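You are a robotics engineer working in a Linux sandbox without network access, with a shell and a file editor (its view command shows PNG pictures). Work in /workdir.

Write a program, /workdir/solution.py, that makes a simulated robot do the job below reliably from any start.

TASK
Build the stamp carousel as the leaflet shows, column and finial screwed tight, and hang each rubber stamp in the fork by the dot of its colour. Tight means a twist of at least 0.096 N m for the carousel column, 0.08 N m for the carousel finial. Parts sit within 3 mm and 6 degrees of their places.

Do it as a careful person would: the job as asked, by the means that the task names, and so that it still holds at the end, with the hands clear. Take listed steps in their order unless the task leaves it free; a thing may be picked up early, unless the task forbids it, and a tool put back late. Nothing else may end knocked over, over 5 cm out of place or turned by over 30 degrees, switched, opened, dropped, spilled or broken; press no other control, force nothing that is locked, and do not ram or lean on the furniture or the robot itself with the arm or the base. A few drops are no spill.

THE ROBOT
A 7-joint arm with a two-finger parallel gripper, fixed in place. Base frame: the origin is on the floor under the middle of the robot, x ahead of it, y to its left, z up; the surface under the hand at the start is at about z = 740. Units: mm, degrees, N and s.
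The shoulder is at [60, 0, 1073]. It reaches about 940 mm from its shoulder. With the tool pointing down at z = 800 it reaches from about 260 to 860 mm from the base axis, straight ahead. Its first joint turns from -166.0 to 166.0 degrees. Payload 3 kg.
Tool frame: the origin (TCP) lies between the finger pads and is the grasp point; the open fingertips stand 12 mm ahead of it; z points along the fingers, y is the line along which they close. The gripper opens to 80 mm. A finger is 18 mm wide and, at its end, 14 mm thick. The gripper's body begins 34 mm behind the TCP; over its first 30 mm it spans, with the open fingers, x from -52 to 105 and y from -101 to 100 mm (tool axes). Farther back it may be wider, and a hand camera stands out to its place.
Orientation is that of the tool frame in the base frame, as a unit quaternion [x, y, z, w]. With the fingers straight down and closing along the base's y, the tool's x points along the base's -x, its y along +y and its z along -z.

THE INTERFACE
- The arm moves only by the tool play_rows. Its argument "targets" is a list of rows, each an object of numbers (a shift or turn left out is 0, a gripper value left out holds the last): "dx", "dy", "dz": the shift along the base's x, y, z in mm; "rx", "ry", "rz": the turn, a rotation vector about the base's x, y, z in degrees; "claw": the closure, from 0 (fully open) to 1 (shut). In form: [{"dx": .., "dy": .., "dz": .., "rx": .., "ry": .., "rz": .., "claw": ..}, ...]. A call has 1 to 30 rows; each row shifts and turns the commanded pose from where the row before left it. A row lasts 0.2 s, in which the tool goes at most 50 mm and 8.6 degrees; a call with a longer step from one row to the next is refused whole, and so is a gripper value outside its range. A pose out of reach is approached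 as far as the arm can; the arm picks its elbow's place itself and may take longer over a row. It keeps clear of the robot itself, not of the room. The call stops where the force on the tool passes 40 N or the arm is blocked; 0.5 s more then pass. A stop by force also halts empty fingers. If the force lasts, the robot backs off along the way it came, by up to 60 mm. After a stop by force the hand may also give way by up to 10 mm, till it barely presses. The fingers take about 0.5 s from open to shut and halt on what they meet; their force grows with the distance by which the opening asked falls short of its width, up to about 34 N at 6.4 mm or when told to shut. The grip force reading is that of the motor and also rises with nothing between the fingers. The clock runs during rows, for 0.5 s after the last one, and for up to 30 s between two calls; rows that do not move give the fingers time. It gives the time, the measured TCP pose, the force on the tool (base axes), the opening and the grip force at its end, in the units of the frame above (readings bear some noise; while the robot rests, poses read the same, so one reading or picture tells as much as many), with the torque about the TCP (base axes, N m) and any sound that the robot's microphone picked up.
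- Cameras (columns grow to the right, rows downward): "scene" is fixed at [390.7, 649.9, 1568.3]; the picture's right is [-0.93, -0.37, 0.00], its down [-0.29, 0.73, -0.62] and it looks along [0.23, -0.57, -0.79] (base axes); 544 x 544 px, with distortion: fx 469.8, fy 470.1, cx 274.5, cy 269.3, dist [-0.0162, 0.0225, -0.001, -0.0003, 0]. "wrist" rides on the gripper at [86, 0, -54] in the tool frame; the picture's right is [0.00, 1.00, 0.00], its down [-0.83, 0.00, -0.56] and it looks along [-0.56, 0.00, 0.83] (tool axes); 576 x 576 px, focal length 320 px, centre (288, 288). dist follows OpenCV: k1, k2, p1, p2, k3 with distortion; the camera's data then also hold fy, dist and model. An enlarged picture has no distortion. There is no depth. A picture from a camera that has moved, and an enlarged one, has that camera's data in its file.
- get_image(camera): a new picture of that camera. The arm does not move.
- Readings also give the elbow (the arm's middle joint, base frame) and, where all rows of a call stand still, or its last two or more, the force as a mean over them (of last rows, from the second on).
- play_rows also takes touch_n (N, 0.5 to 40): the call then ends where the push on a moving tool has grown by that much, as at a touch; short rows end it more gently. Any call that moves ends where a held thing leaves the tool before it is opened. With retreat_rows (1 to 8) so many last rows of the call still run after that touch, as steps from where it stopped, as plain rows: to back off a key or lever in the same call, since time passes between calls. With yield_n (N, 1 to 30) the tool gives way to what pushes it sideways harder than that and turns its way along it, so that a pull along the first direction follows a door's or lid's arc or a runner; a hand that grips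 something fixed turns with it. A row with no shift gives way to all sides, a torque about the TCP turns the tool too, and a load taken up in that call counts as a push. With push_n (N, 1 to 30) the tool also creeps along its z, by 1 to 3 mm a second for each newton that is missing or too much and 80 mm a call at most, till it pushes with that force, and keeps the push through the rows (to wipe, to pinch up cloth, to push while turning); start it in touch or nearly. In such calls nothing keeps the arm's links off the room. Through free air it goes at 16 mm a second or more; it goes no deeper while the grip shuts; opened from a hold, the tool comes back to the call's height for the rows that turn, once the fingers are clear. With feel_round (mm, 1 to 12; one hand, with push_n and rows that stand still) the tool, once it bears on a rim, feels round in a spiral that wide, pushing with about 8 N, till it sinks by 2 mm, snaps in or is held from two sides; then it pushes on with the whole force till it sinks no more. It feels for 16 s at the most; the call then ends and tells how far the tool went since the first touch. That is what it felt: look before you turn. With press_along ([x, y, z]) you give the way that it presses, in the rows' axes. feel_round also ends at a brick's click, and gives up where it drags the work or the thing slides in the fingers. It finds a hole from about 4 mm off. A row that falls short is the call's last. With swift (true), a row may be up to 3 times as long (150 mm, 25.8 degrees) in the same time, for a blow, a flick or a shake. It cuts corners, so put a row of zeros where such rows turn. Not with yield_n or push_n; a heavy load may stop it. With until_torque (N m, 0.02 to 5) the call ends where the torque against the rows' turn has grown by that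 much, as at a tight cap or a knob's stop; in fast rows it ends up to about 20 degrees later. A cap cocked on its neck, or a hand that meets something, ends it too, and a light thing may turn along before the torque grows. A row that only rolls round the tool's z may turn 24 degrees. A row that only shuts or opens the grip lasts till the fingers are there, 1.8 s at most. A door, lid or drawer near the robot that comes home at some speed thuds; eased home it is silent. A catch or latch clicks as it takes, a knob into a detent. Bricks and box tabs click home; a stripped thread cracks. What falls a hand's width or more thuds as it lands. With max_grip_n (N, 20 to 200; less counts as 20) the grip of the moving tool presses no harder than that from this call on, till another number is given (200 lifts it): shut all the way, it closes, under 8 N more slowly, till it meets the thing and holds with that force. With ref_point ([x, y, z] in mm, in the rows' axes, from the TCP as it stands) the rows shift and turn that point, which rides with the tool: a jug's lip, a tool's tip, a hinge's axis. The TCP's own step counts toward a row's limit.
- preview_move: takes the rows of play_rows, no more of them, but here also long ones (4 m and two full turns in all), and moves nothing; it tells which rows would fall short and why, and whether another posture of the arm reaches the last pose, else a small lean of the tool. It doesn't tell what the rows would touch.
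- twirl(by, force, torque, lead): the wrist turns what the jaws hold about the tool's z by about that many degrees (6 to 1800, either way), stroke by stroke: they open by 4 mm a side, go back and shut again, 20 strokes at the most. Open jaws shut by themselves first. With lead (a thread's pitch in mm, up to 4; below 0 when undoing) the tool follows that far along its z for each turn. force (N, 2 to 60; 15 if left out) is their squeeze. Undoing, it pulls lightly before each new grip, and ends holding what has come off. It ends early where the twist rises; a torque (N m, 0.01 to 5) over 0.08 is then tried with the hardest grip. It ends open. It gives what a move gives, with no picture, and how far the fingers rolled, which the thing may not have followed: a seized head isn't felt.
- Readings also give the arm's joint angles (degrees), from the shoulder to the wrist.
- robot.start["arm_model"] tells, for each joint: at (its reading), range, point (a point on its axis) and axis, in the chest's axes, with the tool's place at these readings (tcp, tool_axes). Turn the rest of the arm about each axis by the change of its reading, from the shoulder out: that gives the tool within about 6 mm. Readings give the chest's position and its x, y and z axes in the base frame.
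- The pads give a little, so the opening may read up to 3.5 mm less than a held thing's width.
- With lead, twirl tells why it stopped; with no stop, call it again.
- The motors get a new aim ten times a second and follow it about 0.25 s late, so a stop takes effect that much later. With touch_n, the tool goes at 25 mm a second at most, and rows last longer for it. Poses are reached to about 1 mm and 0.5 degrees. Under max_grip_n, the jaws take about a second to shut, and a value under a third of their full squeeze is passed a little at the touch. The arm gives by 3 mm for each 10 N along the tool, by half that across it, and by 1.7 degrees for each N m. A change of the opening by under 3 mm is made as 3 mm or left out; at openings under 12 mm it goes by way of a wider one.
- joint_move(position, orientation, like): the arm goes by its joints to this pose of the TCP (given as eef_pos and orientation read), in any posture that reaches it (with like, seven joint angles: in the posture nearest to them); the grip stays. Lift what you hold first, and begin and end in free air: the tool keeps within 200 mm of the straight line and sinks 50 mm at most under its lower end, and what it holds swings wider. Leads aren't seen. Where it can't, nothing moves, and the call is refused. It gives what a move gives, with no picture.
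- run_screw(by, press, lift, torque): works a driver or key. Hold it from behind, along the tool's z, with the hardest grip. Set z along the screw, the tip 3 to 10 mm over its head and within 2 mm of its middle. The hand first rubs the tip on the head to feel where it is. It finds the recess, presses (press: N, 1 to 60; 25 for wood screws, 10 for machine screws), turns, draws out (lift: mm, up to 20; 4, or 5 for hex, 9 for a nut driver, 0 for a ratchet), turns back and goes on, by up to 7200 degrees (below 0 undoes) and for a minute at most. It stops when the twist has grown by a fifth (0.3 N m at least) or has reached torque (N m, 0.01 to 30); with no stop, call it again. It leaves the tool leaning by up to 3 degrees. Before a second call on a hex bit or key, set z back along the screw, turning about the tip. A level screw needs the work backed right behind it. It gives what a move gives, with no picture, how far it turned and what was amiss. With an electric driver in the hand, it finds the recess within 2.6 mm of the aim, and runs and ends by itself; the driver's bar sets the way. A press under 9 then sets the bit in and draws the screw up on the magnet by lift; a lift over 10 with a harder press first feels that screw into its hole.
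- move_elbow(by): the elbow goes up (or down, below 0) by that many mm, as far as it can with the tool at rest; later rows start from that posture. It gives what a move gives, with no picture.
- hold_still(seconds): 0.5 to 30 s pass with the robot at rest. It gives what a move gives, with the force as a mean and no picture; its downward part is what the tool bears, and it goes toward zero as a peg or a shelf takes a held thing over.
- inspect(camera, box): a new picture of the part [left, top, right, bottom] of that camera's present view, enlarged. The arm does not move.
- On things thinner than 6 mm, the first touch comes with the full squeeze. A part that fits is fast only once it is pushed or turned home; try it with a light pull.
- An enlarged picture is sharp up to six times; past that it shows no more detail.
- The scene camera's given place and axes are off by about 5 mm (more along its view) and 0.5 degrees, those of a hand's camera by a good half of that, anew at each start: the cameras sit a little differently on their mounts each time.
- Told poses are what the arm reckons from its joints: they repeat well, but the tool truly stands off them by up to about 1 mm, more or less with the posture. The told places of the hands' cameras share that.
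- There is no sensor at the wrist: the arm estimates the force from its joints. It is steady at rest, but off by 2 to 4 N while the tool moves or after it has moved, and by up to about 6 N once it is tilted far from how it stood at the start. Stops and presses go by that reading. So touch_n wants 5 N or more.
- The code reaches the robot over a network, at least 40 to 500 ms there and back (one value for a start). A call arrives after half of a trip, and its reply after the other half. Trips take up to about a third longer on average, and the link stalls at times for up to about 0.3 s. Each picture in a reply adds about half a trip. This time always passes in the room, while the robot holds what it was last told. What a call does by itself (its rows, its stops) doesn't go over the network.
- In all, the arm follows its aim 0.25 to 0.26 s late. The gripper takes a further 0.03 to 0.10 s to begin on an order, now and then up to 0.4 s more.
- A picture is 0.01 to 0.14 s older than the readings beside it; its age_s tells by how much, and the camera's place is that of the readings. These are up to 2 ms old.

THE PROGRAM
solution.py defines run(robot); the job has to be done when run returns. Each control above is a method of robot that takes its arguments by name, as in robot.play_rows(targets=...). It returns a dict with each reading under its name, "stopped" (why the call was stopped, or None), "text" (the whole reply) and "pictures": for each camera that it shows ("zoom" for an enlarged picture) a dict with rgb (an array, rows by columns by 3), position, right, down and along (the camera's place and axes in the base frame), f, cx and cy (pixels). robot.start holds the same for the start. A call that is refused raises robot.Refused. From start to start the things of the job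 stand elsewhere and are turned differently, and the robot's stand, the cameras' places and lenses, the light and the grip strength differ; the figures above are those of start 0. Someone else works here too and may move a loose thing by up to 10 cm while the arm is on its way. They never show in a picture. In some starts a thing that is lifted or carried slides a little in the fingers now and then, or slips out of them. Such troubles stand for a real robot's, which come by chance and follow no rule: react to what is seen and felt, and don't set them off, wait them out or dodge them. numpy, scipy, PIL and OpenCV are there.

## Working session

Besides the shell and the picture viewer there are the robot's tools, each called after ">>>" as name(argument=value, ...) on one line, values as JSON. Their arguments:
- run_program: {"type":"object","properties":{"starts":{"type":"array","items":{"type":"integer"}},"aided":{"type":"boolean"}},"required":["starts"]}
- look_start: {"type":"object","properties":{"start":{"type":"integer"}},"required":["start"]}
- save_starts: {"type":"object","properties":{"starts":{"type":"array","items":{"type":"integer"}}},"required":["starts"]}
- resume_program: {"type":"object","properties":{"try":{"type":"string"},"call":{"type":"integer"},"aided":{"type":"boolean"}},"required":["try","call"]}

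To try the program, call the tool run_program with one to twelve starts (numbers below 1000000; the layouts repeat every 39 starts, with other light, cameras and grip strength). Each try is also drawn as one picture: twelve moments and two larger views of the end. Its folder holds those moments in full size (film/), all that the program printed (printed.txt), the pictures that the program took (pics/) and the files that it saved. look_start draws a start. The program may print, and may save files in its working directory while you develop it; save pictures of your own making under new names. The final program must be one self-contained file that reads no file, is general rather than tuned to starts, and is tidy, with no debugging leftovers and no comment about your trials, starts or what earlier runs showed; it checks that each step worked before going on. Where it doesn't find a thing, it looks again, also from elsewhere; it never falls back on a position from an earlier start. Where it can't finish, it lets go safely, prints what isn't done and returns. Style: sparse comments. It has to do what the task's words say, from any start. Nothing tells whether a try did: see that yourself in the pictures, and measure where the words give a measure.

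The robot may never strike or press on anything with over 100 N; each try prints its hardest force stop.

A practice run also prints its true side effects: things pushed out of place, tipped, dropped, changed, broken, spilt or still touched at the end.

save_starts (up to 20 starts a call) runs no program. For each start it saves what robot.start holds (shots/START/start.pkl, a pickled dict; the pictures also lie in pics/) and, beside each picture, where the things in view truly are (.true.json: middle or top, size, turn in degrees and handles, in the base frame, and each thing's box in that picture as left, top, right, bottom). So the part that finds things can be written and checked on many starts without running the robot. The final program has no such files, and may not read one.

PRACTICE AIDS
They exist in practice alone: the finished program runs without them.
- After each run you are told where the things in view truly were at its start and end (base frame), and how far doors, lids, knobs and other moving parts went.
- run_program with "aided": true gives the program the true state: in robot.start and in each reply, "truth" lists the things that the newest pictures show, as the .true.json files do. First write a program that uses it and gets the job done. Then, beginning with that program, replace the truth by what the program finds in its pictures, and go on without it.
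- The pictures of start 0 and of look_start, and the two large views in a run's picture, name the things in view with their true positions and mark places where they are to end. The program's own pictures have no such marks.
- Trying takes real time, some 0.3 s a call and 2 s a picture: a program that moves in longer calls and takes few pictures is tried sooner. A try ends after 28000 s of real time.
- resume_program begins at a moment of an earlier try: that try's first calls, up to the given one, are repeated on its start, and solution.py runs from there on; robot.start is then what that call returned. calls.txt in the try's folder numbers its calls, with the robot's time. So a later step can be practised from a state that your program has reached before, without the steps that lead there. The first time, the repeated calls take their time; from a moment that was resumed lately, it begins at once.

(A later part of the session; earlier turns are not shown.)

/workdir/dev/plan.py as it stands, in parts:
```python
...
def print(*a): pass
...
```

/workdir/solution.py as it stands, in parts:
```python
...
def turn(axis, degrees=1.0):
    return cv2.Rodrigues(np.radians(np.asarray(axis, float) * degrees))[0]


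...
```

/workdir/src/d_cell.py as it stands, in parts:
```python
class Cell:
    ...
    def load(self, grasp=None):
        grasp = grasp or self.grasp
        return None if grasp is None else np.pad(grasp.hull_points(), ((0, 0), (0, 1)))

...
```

View /workdir/runs/037_start106/film.png

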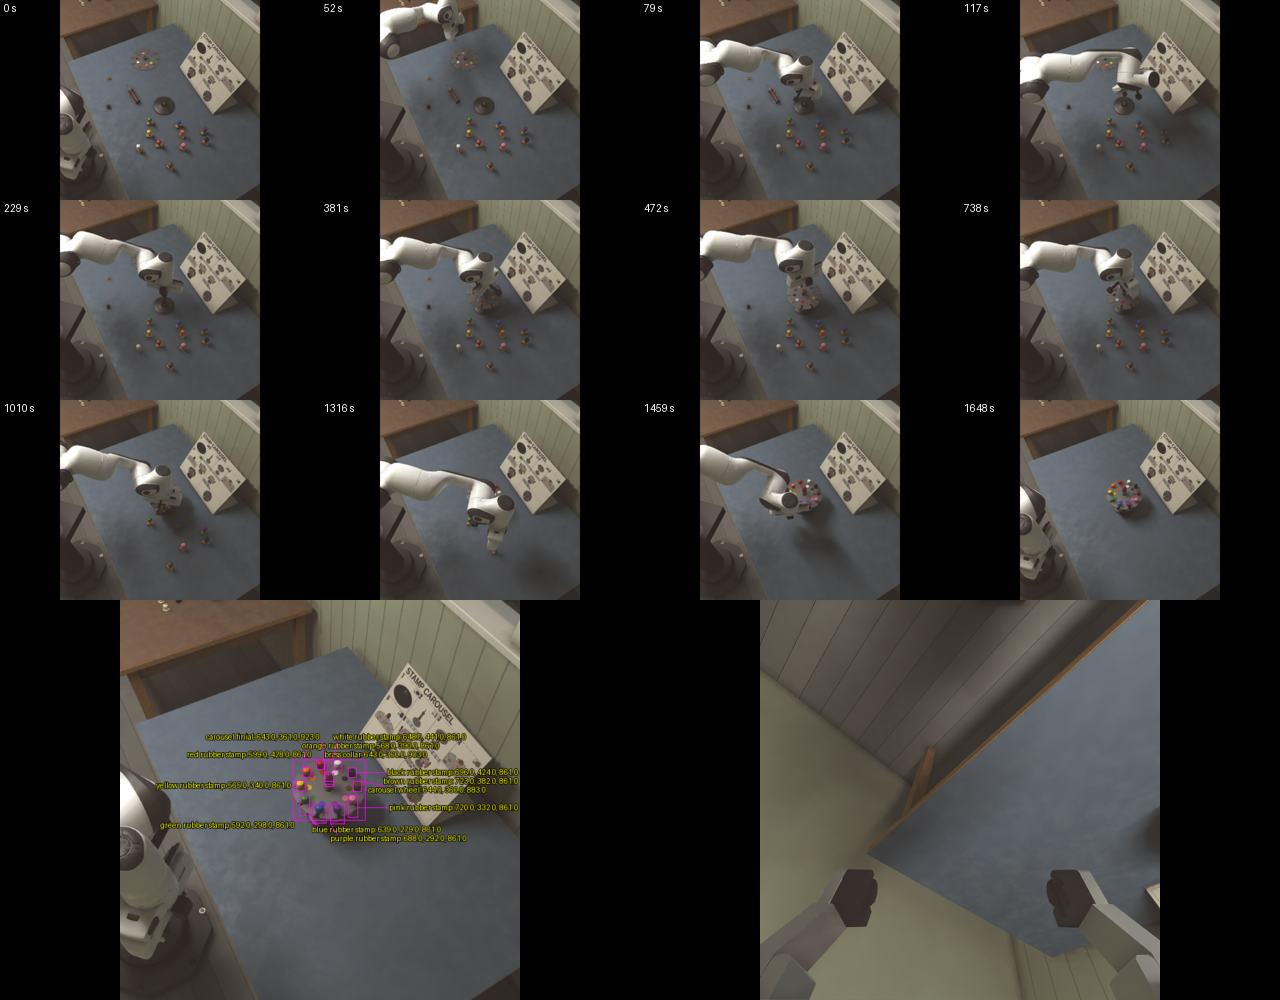

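```bash
cd /workdir && cat > dev/check_end.py <<'EOF'
"""End truth: start; wheel x y turn; then red..white as x y turn."""
import sys, numpy as np
for line in sys.stdin:
    v = np.array(line.split(), float)
    w, S = v[1:4], v[4:].reshape(10, 3)
    wrap = lambda a: (a + 180) % 360 - 180
    turns = w[2] + 36 * np.arange(10)
    out = np.c_[np.sin(np.radians(turns)), -np.cos(np.radians(turns))]
    d = S[:, :2] - w[:2]
    rad = (d * out).sum(1); tan = d[:, 0] * out[:, 1] - d[:, 1] * out[:, 0]
    print(int(v[0]), 'radius %.1f..%.1f' % (rad.min(), rad.max()), 'sideways %.1f' % abs(tan).max(), 'turn %.0f' % abs(wrap(S[:, 2] - turns)).max())
EOF
python3 dev/check_end.py <<'EOF'
100 610 99 -168 593 179 -168 550 154 -133 530 108 -97 540 59 -60 578 25 -24 628 20 11 672 45 49 692 92 84 682 141 120 644 174 156
101 660 200 -160 632 276 -160 593 246 -126 579 198 -90 596 150 -52 638 122 -16 689 123 20 728 155 56 742 203 93 726 251 129 683 279 163
102 610 249 -153 573 324 -154 538 287 -119 530 238 -83 553 191 -45 598 169 -9 648 176 26 683 212 63 692 262 99 669 307 135 624 331 171
103 610 300 -149 569 370 -149 536 333 -115 531 283 -81 557 240 -42 603 219 -5 652 230 30 687 267 66 691 318 102 664 362 138 618 382 174
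104 710 200 -163 686 277 -162 645 249 -127 629 201 -92 645 153 -54 685 123 -18 735 123 17 776 152 53 792 200 90 778 248 125 736 277 162
105 661 151 -165 639 230 -165 597 203 -130 580 156 -94 592 107 -57 632 75 -21 682 73 15 724 100 51 743 148 87 730 196 123 690 227 159
106 644 360 -147 599 428 -147 568 390 -113 565 340 -76 592 298 -39 639 279 -3 688 292 33 720 332 69 723 382 106 696 424 141 648 441 177
107 660 200 -160 633 276 -160 593 246 -125 579 197 -89 597 149 -52 639 121 -15 689 123 20 729 155 56 742 203 92 726 250 129 682 278 164
108 609 1 39 662 -64 40 690 -20 76 687 31 111 655 69 146 605 82 -178 558 65 -142 531 23 -106 534 -28 -69 566 -67 -33 614 -81 3
109 710 250 59 781 208 59 793 258 96 772 305 131 728 330 167 679 326 -157 640 293 -122 629 244 -85 648 197 -49 692 171 -13 742 175 24
110 659 101 -169 643 181 -169 600 157 -133 579 111 -99 588 61 -61 625 27 -25 675 20 11 720 45 47 741 91 83 732 141 120 694 174 155
111 610 150 -163 587 228 -163 546 200 -128 529 152 -93 543 103 -55 584 73 -19 634 72 17 676 101 53 692 148 89 678 197 125 637 227 161
EOF
grep -n 'SEAT_RADIUS *=' -r src; for s in 100 108 109; do echo $s; cat runs/037_start$s/printed.txt; done; for d in runs/037_*; do cmp $d/solution.py solution.py; done; grep -n 'twirl' runs/037_start100/calls.txt
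```

```text
100 radius 80.5..83.4 sideways 1.6 turn 1
101 radius 81.0..83.4 sideways 0.9 turn 2
102 radius 80.7..83.6 sideways 1.7 turn 2
103 radius 80.1..83.8 sideways 1.5 turn 4
104 radius 80.2..83.2 sideways 1.4 turn 1
105 radius 80.8..82.5 sideways 1.3 turn 1
106 radius 80.9..82.5 sideways 1.4 turn 2
107 radius 80.7..82.8 sideways 1.6 turn 1
108 radius 80.4..83.9 sideways 1.5 turn 1
109 radius 81.0..83.4 sideways 1.2 turn 1
110 radius 80.6..83.2 sideways 0.9 turn 2
111 radius 81.0..82.7 sideways 1.4 turn 2
100
Trying again: the pink stamp slipped out of the fingers
The carousel is built and all stamps hang.
108
Trying again: the fingers did not close on the wheel
The carousel is built and all stamps hang.
109
Trying again: the green stamp slipped out of the fingers
The carousel is built and all stamps hang.
99:99 216.1 s twirl
100:100 271.9 s twirl
106:106 295.1 s twirl
363:363 720.5 s twirl
364:364 785.4 s twirl
365:365 848.4 s twirl
371:371 872.6 s twirl
```

View /workdir/runs/037_start108/film.png

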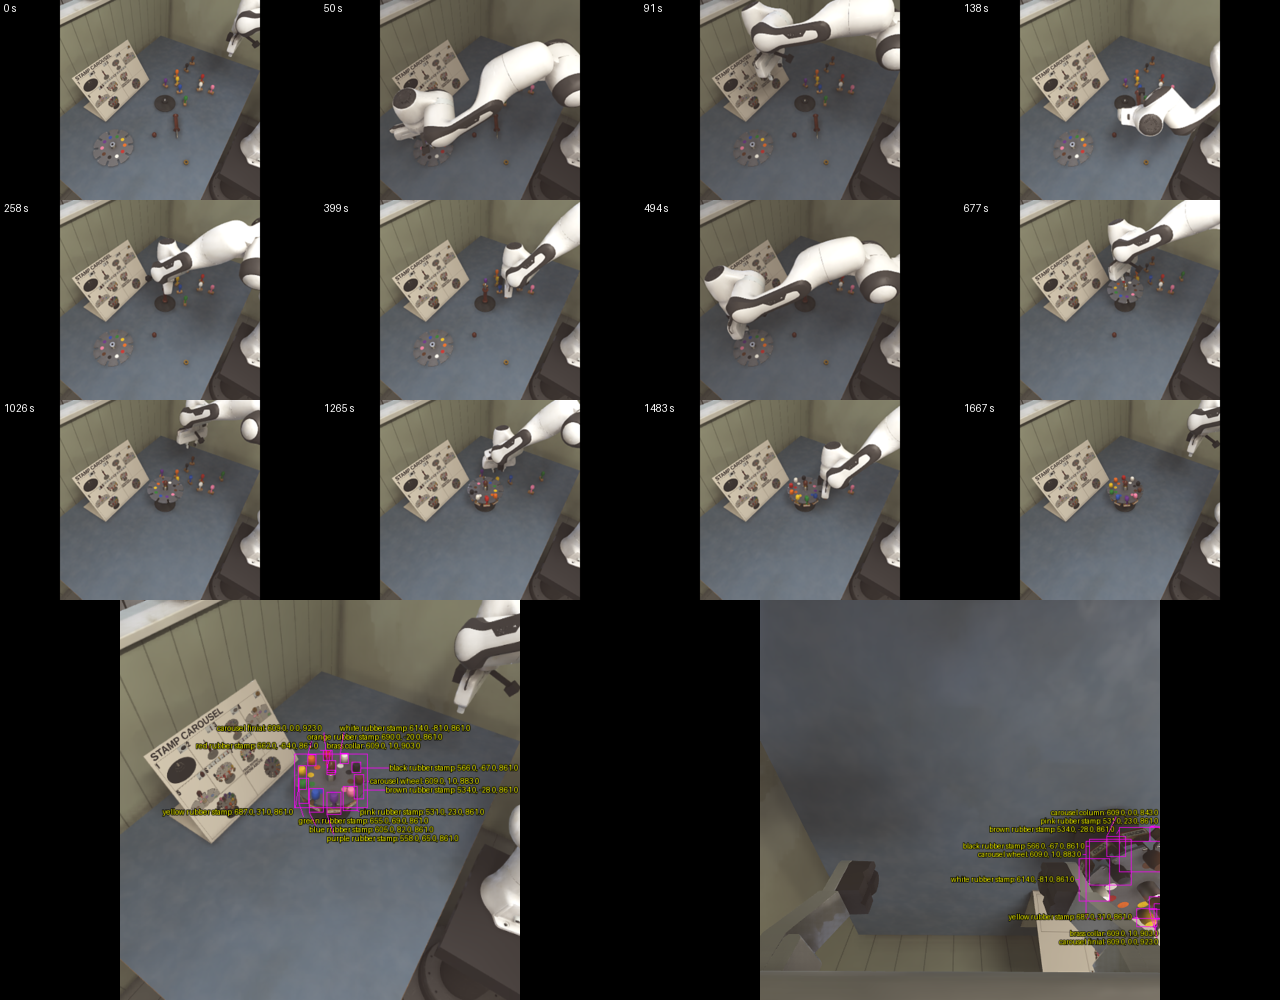

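```bash
cd /workdir && grep -n 'SEAT_RADIUS\|FORK\|SLOT\|KNOB_BASE\|DOT_RADIUS' src/a_base.py src/d_cell.py src/c_vision.py; sed -n 60,244p src/a_base.py
```

```text
src/a_base.py:103:DOT_RADIUS, SEAT_RADIUS, RIM_RADIUS = 58.0, 81.5, 104.0
src/a_base.py:104:KNOB_BASE = 46.2
src/a_base.py:119:    "wheel": [("dot", lathe([(9.47, PLATE)], at)) for at in ring(DOT_RADIUS, 0, 10)]
src/a_base.py:158:    "wheel": [("vivid", v, 1) for v in ring(DOT_RADIUS, PLATE, 10)]
src/a_base.py:159:             + [("vivid", v, -0.5) for v in ring(DOT_RADIUS, PLATE, 10, 18) + ring(86, PLATE, 10, 18)],
src/d_cell.py:39:    def fork(self, stamp, radius=SEAT_RADIUS, lift=0.0):
src/d_cell.py:42:        return wheel.world(radius * heading(angle) + (PLATE - KNOB_BASE + lift) * Z), wheel.R @ turn(Z, angle - 90)
src/d_cell.py:253:                views.append(self.hand.close_up(part.world(ring(DOT_RADIUS + 10, 10))))
src/d_cell.py:396:        points = {"wheel": ring(DOT_RADIUS + 10, 10), "column": ring(18, 50) + [COLUMN_LENGTH * Z]}.get(part.kind)
src/c_vision.py:319:        spots = wheel.world([[dot + v for v in ring(5, 0, 6)] for dot in ring(DOT_RADIUS, PLATE, 10)])

def lathe(profile, at=(0, 0), sides=36):
    angles = np.linspace(0, 2 * np.pi, sides, endpoint=False)
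    return np.vstack([np.c_[at[0] + r * np.cos(angles), at[1] + r * np.sin(angles), np.full(sides, z)]
                      for r, z in profile])


def cuboid(xs, ys, zs):
    return np.array(list(itertools.product(xs, ys, zs)), float)


def ring(radius, height, count=8, phase=0.0):
    return [radius * heading(phase + 360 * i / count) + height * Z for i in range(count)]


# The hand, in the tool frame. Finger shapes are for the +y finger of shut jaws.
LENS = np.array([86.0, 0.0, -53.6])
LENS_AXES = turn(Y, -34.22) @ np.array([Y, -X, Z]).T
FINGER_SHAPES = [cuboid((-9.5, 9.5), (0, 14.5), (-7, 12.5)),
                 np.vstack([cuboid((-10, 10), (7, 15), (-6,)), cuboid((-12, 12), (8, 26), (-24, -36))])]
PALM_FACE = cuboid((-18, 18), (-100, 100), (-60, -34))
FINGER_BALLS = np.array([(x, y, z, 4.0) for x in (-5, 5) for y, z in
                         ((4, 8), (10, 8), (4, -2), (10, -2), (14, -11), (18, -18), (21, -25), (21, -32))])
HAND_BALLS = np.array([(0, y, z, r) for y in range(-84, 85, 14) for z, r in ((-53, 20), (-76, 24), (-100, 24))]
                      + [(-43, y, z, 11) for y in (-9, 9) for z in (-54, -65, -76)]
                      + [(95, 0, -66, 22), (72, 0, -76, 10), (56, 0, -83, 10), (40, 0, -90, 10)]
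                      + [(0, 0, z, 48) for z in (-135, -165, -200, -235)]
                      + [(*v, 26) for v in ring(66, -130)], float)
LEVERS = np.array([2, 2, 2, 2, 1, 1, 1])  # how much each joint moves the hand

# Log brightness, log red over blue and log greenness, each less that of the table top.
PAINTS = {"white": (0.65, 0.23, 0.02), "black": (-0.7, 0.31, -0.04), "yellow": (0.15, 1.55, 0.52),
          "orange": (-0.15, 1.52, 0.04), "red": (-0.3, 1.32, -0.47), "brown": (-0.45, 0.7, -0.05),
          "pink": (0.35, 0.5, -0.37), "purple": (-0.2, -0.03, -0.58), "blue": (-0.15, -0.72, -0.16),
          "green": (-0.28, 0.19, 0.6)}
TONES = dict(PAINTS, beech=(-0.05, 0.8, 0.04), walnut=(-0.42, 0.7, -0.11), brass=(0.0, 0.95, 0.15),
             iron=(-0.5, 0.28, -0.01), steel=(0.05, 0.26, 0.01), paper=(0.6, 0.36, 0.05))
BLENDS = {"dot": tuple(PAINTS), "vivid": ("yellow", "orange", "red", "pink", "purple", "blue", "green")}
GREY = np.float32([0.25, 0.0])

STUD_TOP, BOSS_TOP = 42.0, 28.0
COLUMN_LENGTH, FLANGE_TOP, SPINDLE_TOP = 150.6, 100.0, 139.6
PLATE, HUB_TOP, COLLAR_HEIGHT = 3.6, 29.5, 8.5
DOT_RADIUS, SEAT_RADIUS, RIM_RADIUS = 58.0, 81.5, 104.0
KNOB_BASE = 46.2
CLEAR_HEIGHT = 85.0  # over the tops of standing stamps
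LIFT = 9.0  # of a knob over the wheel, to pass the bumps of its fork
HANDY, TURN_RANGE = 20, (-45, 95)  # bearings of a fork, from the wheel's near side, that suit the wrist
TIME_LIMIT = 7000.0

# Convex pieces as (stuff, corners); later ones are drawn over earlier ones.
SHAPES = {
    "foot": [("iron", lathe([(65.7, 1.8), (65.7, 5.7), (63.7, 8.6)], sides=72)),
             ("steel", lathe([(4, BOSS_TOP), (4, 39), (2.8, STUD_TOP)]))],
    "column": [("walnut", lathe([(15.9, 0), (15.9, 5), (11.35, 10)])),
               ("walnut", lathe([(11.35, 10), (11.35, 87.6)])),
               ("walnut", lathe([(11.35, 87.6), (17.85, 95.8), (17.85, FLANGE_TOP)])),
               ("steel", lathe([(4.9, FLANGE_TOP), (4.9, 138.3), (4.3, SPINDLE_TOP)])),
               ("steel", lathe([(2.8, SPINDLE_TOP), (2.8, 149.3), (1.5, COLUMN_LENGTH)]))],
    "wheel": [("dot", lathe([(9.47, PLATE)], at)) for at in ring(DOT_RADIUS, 0, 10)]
             + [("steel", lathe([(14, PLATE), (14, 27.4), (13, HUB_TOP)])), ("hole", lathe([(5.28, HUB_TOP)]))],
    "collar": [("brass", lathe([(11.9, 7.6), (11.6, 8.3)])), ("hole", lathe([(5.34, 7.7)]))],
    "collar on edge": [("brass", lathe([(11.7, 0.2), (11.7, 8.2)]))],
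    "finial": [("walnut", lathe([(10.5, 0), (12.35, 1.6), (12.45, 15.4), (10.4, 21.9), (4.9, 28), (1, 29.9)]))],
    "stamp": [("beech", cuboid((-18.8, 18.8), (-8.8, 8.8), (2.5, 15.1))),
              ("paint", lathe([(6.45, 15.1), (4.47, 18.1)])), ("paint", lathe([(4.47, 18), (4.47, 46)])),
              ("paint", lathe([(9, 44.5), (11.95, 49.2), (11.97, 63.3), (9, 69.4), (0.5, 71.3)]))],
    "leaflet": [("paper", np.array([(x, y, z) for x, z in ((0, 2), (150, 266)) for y in (-212, 212)], float))],
}
# Cylinders (radius, bottom, top), some drawn out along x and y, that enclose each kind of part.
SOLIDS = {
    "foot": [(66, 0, 10), (42, 0, 16), (21, 0, BOSS_TOP), (4, 0, STUD_TOP)],
    "column": [(16, 0, 9), (11.5, 0, 90), (18, 90, FLANGE_TOP), (5, 0, COLUMN_LENGTH)],
    "wheel": [(RIM_RADIUS, 0, PLATE), (14, 0, HUB_TOP)],
    "collar": [(12, 0, COLLAR_HEIGHT)],
    "finial": [(12.5, 0, 30)],
    "stamp": [(2, 0, 15, 17, 7), (6, 0, 45), (12, 45, 72)],
}
# Ways of resting on the table: attitude, height of the origin, period of the yaw.
RESTS = {
    "foot": [(np.eye(3), 0, 0)],
    "column": [(turn(Y, 88.3), 14.5, 360), (np.eye(3), 0, 0)],
    "wheel": [(np.eye(3), 0, 36)],
    "collar": [(np.eye(3), 0, 0), (turn(Y, 90), 11.5, 180)],
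    "finial": [(np.eye(3), 0, 0), (turn(Y, 90), 12.4, 360)],
    "stamp": [(np.eye(3), 0, 180), (turn(Y, 86) @ turn(Z, 90), 8.7, 360), (turn(Y, 98), 19, 360)],
    "leaflet": [(np.eye(3), 0, 360)],
}
# From what tilt a part that is let go still rocks on to its base.
ROCKS = {"finial": 20, "stamp": 10}
# Where each kind is gripped: height of the pads' middle, and the diameter there.
GRIPS = {"column": (120, 9.8), "wheel": (20, 28), "collar": (4, 24), "finial": (9, 25), "stamp": (59, 24)}
# Points where a part's colour should show (weight over 0) or should not (under 0).
MARKS = {
    "foot": [("iron", v, 1) for v in ring(50, 11) + ring(30, 16, 4)] + [("table", v, 1) for v in ring(82, 0, 12)],
    "column": [("walnut", z * Z, 1) for z in (8, 25, 42, 59, 76, 93)] + [("steel", z * Z, 0.5) for z in (112, 130)]
              + [("walnut", v, -0.5) for v in cuboid((0,), (-26, 26), (20, 50, 80))]
              + [("walnut", z * Z, -0.5) for z in (-18, 125)],
    "wheel": [("vivid", v, 1) for v in ring(DOT_RADIUS, PLATE, 10)]
             + [("vivid", v, -0.5) for v in ring(DOT_RADIUS, PLATE, 10, 18) + ring(86, PLATE, 10, 18)],
    "collar": [("brass", v, 1) for v in ring(8.5, 8)] + [("brass", v, -1) for v in ring(19, 8)],
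    "collar on edge": [("brass", v, 1) for v in ring(8.5, 4)]
                      + [("brass", v, -0.7) for v in cuboid((5,), (-8, 8), (-13, 21))]
                      + [("brass", v, -0.7) for v in cuboid((5,), (-22, 22), (4,))],
    "finial": [("walnut", v, 1) for v in ring(5, 15, 4)] + [("walnut", v, -0.5) for v in ring(23, 15)],
    "stamp": [("paint", v, 1) for v in ring(5, 58, 4)] + [("paint", v, -0.5) for v in ring(25, 58)]
             + [("beech", v, 0.7) for v in cuboid((-13, 13), (0,), (12,))],
    "leaflet": [("paper", np.array([0.57 * z, y, z]), 1) for z in (10, 45) for y in (-196, -150, -25, 25, 150, 196)]
               + [("paper", np.array([-18.0, y, 0]), -1) for y in (-196, -100, 0, 100, 196)]
               + [("paper", np.array([0.57 * z, y, z]), -1) for z in (10, 45) for y in (-230, 230)],
}


class Trouble(Exception):
    """A step did not go as planned and may be tried again."""


class NoWay(Trouble):
    """A pose cannot be reached; nothing has moved."""


class Part:
    def __init__(self, kind, colour=None):
        self.kind, self.colour = kind, colour
        self.name = f"{colour} {kind}" if colour else kind
        self.p, self.R = None, np.eye(3)
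        self.fitted, self.lost_near, self.failed_grips = False, None, []
        self.label_known = False  # once it is, a stamp's label is on its +y side

    def at(self, p, R=None):
        other = copy.copy(self)
        other.p, other.R = np.array(p, float), self.R if R is None else R
        return other

    def forget(self, near=None):
        self.lost_near = near if near is not None else self.lost_near if self.p is None else self.middle
        self.p, self.fitted, self.label_known = None, False, False

    def world(self, local):
        return self.p + np.asarray(local, float) @ self.R.T

    @property
    def upright(self):
        return self.R[2, 2] > 0.8

    @property
    def plumb(self):
        return self.R[2, 2] > 0.99

    @property
    def middle(self):
        return self.world(Z * max(points[:, 2].max() for _, points in SHAPES[self.kind]) / 2)

    @property
    def lowest(self):
        return self.hull_points()[:, 2].min()

    @property
    def form(self):
        return "collar on edge" if self.kind == "collar" and not self.upright else self.kind

    def pieces(self):
        return [(self.colour if stuff == "paint" else stuff, self.world(points)) for stuff, points in SHAPES[self.form]]

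    def distance(self, points):
        local = (points - self.p) @ self.R
        x, y, z = local.T
        if self.kind == "leaflet":
            return np.max([0.492 * z - 0.871 * x - 4, abs(y) - 218, z - 270, x - 200], axis=0)
        gaps = [np.stack([np.hypot(*np.maximum(abs(local[:, :2]) - (drawn or 0), 0).T) - r,
                          np.maximum(low - z, z - high)]) for r, low, high, *drawn in SOLIDS[self.kind]]
        return np.min([np.linalg.norm(np.maximum(g, 0), axis=0) + np.minimum(g.max(0), 0) for g in gaps], axis=0)

    def hull_points(self):
        return self.world(hull_points(self.kind))


@functools.cache
def hull_points(kind):
    points = []
    for r, low, high, *drawn in SOLIDS[kind]:
        wall = [(r, z) for z in np.linspace(low, high, 2 + int((high - low) / 20))]
        circles = lathe(wall + [(inner, low) for inner in np.arange(r - 22, 20, -22)], sides=8 + 4 * int(r / 12))
        points.append(circles + np.sign(circles.round(3)) * ([*drawn, 0] if drawn else 0))
    return np.vstack(points)
```

```bash
cd /workdir && ls; ls shots | head -50; ls shots/0 shots/0/pics 2>/dev/null; ls start0/pics; python3 -c "
import json,glob
f=sorted(glob.glob('shots/*/pics/*scene*.true.json'))[0]
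print(f); print(json.dumps(json.load(open(f)))[:3500])"
```

```text
dev
lay.py
mont.py
pics
runs
shots
solution.py
src
start0
0
1
10
11
12
13
14
15
16
17
18
19
2
20
21
22
23
24
25
26
27
28
29
3
30
31
32
33
34
35
36
37
38
4
5
6
7
8
9
shots/0:
pics
start.pkl

shots/0/pics:
000_scene.json
000_scene.png
000_scene.true.json
000_wrist.json
000_wrist.png
000_wrist.true.json
000_scene.json
000_scene.png
000_wrist.json
000_wrist.png
shots/0/pics/000_scene.true.json
{"time_s": 0.0, "things": [{"name": "carousel wheel", "centre": [728.0, 353.0, 755.0], "size": [208.0, 206.0, 30.0], "yaw": -93.0, "tilt": 0, "foot_top_z": [740.0, 770.0], "box": [108, 321, 219, 423]}, {"name": "brass collar", "centre": [535.0, 286.0, 744.0], "size": [22.0, 22.0, 9.0], "yaw": -84.0, "tilt": 0, "foot_top_z": [740.0, 749.0], "box": [266, 366, 279, 379]}, {"name": "red rubber stamp", "centre": [589.0, -112.0, 776.0], "size": [38.0, 24.0, 72.0], "yaw": 65.0, "tilt": 0, "foot_top_z": [740.0, 812.0], "box": [306, 198, 322, 228]}, {"name": "orange rubber stamp", "centre": [718.0, -108.0, 776.0], "size": [38.0, 24.0, 72.0], "yaw": 27.0, "tilt": 0, "foot_top_z": [740.0, 812.0], "box": [255, 185, 271, 212]}, {"name": "yellow rubber stamp", "centre": [469.0, -22.0, 776.0], "size": [38.0, 24.0, 72.0], "yaw": 31.0, "tilt": 0, "foot_top_z": [740.0, 812.0], "box": [343, 241, 362, 268]}, {"name": "green rubber stamp", "centre": [519.0, 98.0, 776.0], "size": [38.0, 24.0, 72.0], "yaw": -95.0, "tilt": 0, "foot_top_z": [740.0, 812.0], "box": [306, 276, 321, 307]}, {"name": "blue rubber stamp", "centre": [612.0, -35.0, 776.0], "size": [38.0, 24.0, 72.0], "yaw": 25.0, "tilt": 0, "foot_top_z": [740.0, 812.0], "box": [285, 219, 302, 245]}, {"name": "purple rubber stamp", "centre": [795.0, 91.0, 776.0], "size": [38.0, 24.0, 72.0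], "yaw": -24.0, "tilt": 0, "foot_top_z": [740.0, 812.0], "box": [188, 235, 205, 264]}, {"name": "pink rubber stamp", "centre": [519.0, -98.0, 776.0], "size": [38.0, 24.0, 72.0], "yaw": 148.0, "tilt": 0, "foot_top_z": [740.0, 812.0], "box": [333, 210, 349, 241]}, {"name": "brown rubber stamp", "centre": [747.0, -261.0, 776.0], "size": [38.0, 24.0, 72.0], "yaw": -86.0, "tilt": 0, "foot_top_z": [740.0, 812.0], "box": [270, 144, 281, 173]}, {"name": "black rubber stamp", "centre": [583.0, -251.0, 776.0], "size": [38.0, 24.0, 72.0], "yaw": 90.0, "tilt": 0, "foot_top_z": [740.0, 812.0], "box": [328, 162, 341, 192]}, {"name": "white rubber stamp", "centre": [642.0, -194.0, 776.0], "size": [38.0, 24.0, 72.0], "yaw": -161.0, "tilt": 0, "foot_top_z": [740.0, 812.0], "box": [297, 171, 312, 197]}, {"name": "carousel column", "centre": [437.0, 126.0, 757.0], "size": [36.0, 36.0, 151.0], "yaw": -72.0, "tilt": 88, "foot_top_z": [737.0, 778.0], "box": [339, 283, 358, 351]}, {"name": "carousel finial", "centre": [387.0, 407.0, 755.0], "size": [25.0, 25.0, 30.0], "yaw": -166.0, "tilt": 0, "foot_top_z": [740.0, 770.0], "box": [320, 456, 336, 474]}, {"name": "carousel foot", "centre": [660.0, 100.0, 761.0], "size": [132.0, 132.0, 42.0], "yaw": -90.0, "tilt": 0, "foot_top_z": [740.0, 782.0], "box": [221, 255, 282, 304]}]}
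```

```bash
cd /workdir && sed -n 1,75p src/d_cell.py
```

```text
class Cell:
    """The table, what stands on it, and safe ways of moving among it."""

    def __init__(self, robot):
        self.hand = Hand(robot)
        self.arm, self.camera = self.hand.arm, self.hand.camera
        self.table, self.top = 740.0, None
        self.leaflet, self.wheel, self.foot, self.column, self.finial, self.collar = (
            Part(kind) for kind in ("leaflet", "wheel", "foot", "column", "finial", "collar"))
        self.stamps = [Part("stamp", colour) for colour in PAINTS]
        self.parts = [self.leaflet, self.wheel, self.foot, self.column, *self.stamps, self.finial, self.collar]
        self.held, self.grasp, self.dots = None, None, None
        self.handled = 0

    def others(self, *but):
        names = {part.name for part in (*but, self.held) if part}
        return [part for part in self.parts if part.p is not None and part.name not in names]

    @property
    def assembly(self):
        return [self.foot] + [part for part in self.parts if part.fitted]

    @property
    def loose(self):
        return self.others(self.leaflet, *self.assembly)

    @property
    def front(self):
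        return bearing(self.arm.base - self.foot.p)

    def seat(self, part):
        """Where a part's underside belongs, and the top of the pin that it goes over."""
        height = {"column": 0, "wheel": FLANGE_TOP, "collar": FLANGE_TOP + HUB_TOP, "finial": SPINDLE_TOP}[part.kind]
        pin = STUD_TOP if part.kind == "column" else BOSS_TOP + COLUMN_LENGTH
        return self.foot.p + (BOSS_TOP + height) * Z, self.foot.p + pin * Z

    def fork(self, stamp, radius=SEAT_RADIUS, lift=0.0):
        """The pose of a stamp in line with its fork, label outward."""
        wheel, angle = self.wheel, self.dots.angles[stamp.colour]
        return wheel.world(radius * heading(angle) + (PLATE - KNOB_BASE + lift) * Z), wheel.R @ turn(Z, angle - 90)

    def centre_stand(self, seen):
        """Brings all of the assembly into line with a part of it that was seen."""
        if seen.kind == "wheel":
            self.wheel.p, self.wheel.R = seen.p, seen.R
        for part in self.assembly:
            if part.kind == "stamp":
                part.p, part.R = self.fork(part)
            else:
                part.p = flat(seen.p) + part.p[2] * Z

    def inland(self, point):
        """How far a point is inside the table's edge."""
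        return cv2.pointPolygonTest(self.top, (float(point[0]), float(point[1])), True)

    def table_spots(self, radii, spacing, margin):
        spots = [self.arm.base + radius * heading(azimuth) + self.table * Z for radius in radii
                 for azimuth in np.arange(-120, 121, np.degrees(spacing / radius))]
        return np.array([spot for spot in spots if self.inland(spot) > margin])

    # Clearances

    def gap(self, balls, obstacles, floor_bonus=0.0):
        least = (balls[:, 2] - balls[:, 3]).min() - self.table + floor_bonus
        for part in obstacles:
            size = {"leaflet": 330, "wheel": 110, "column": 80, "foot": 70}.get(part.kind, 45)
            near = balls[np.linalg.norm(balls[:, :3] - part.middle, axis=1) - balls[:, 3] - size < min(least, 40)]
            if len(near):
                least = min(least, (part.distance(near[:, :3]) - near[:, 3]).min())
        return least

    def room(self, p, R, width, obstacles, load=None, q=None, floor_bonus=15):
        """The least gap between the obstacles and the hand, its load (in the tool frame) and the arm."""
```

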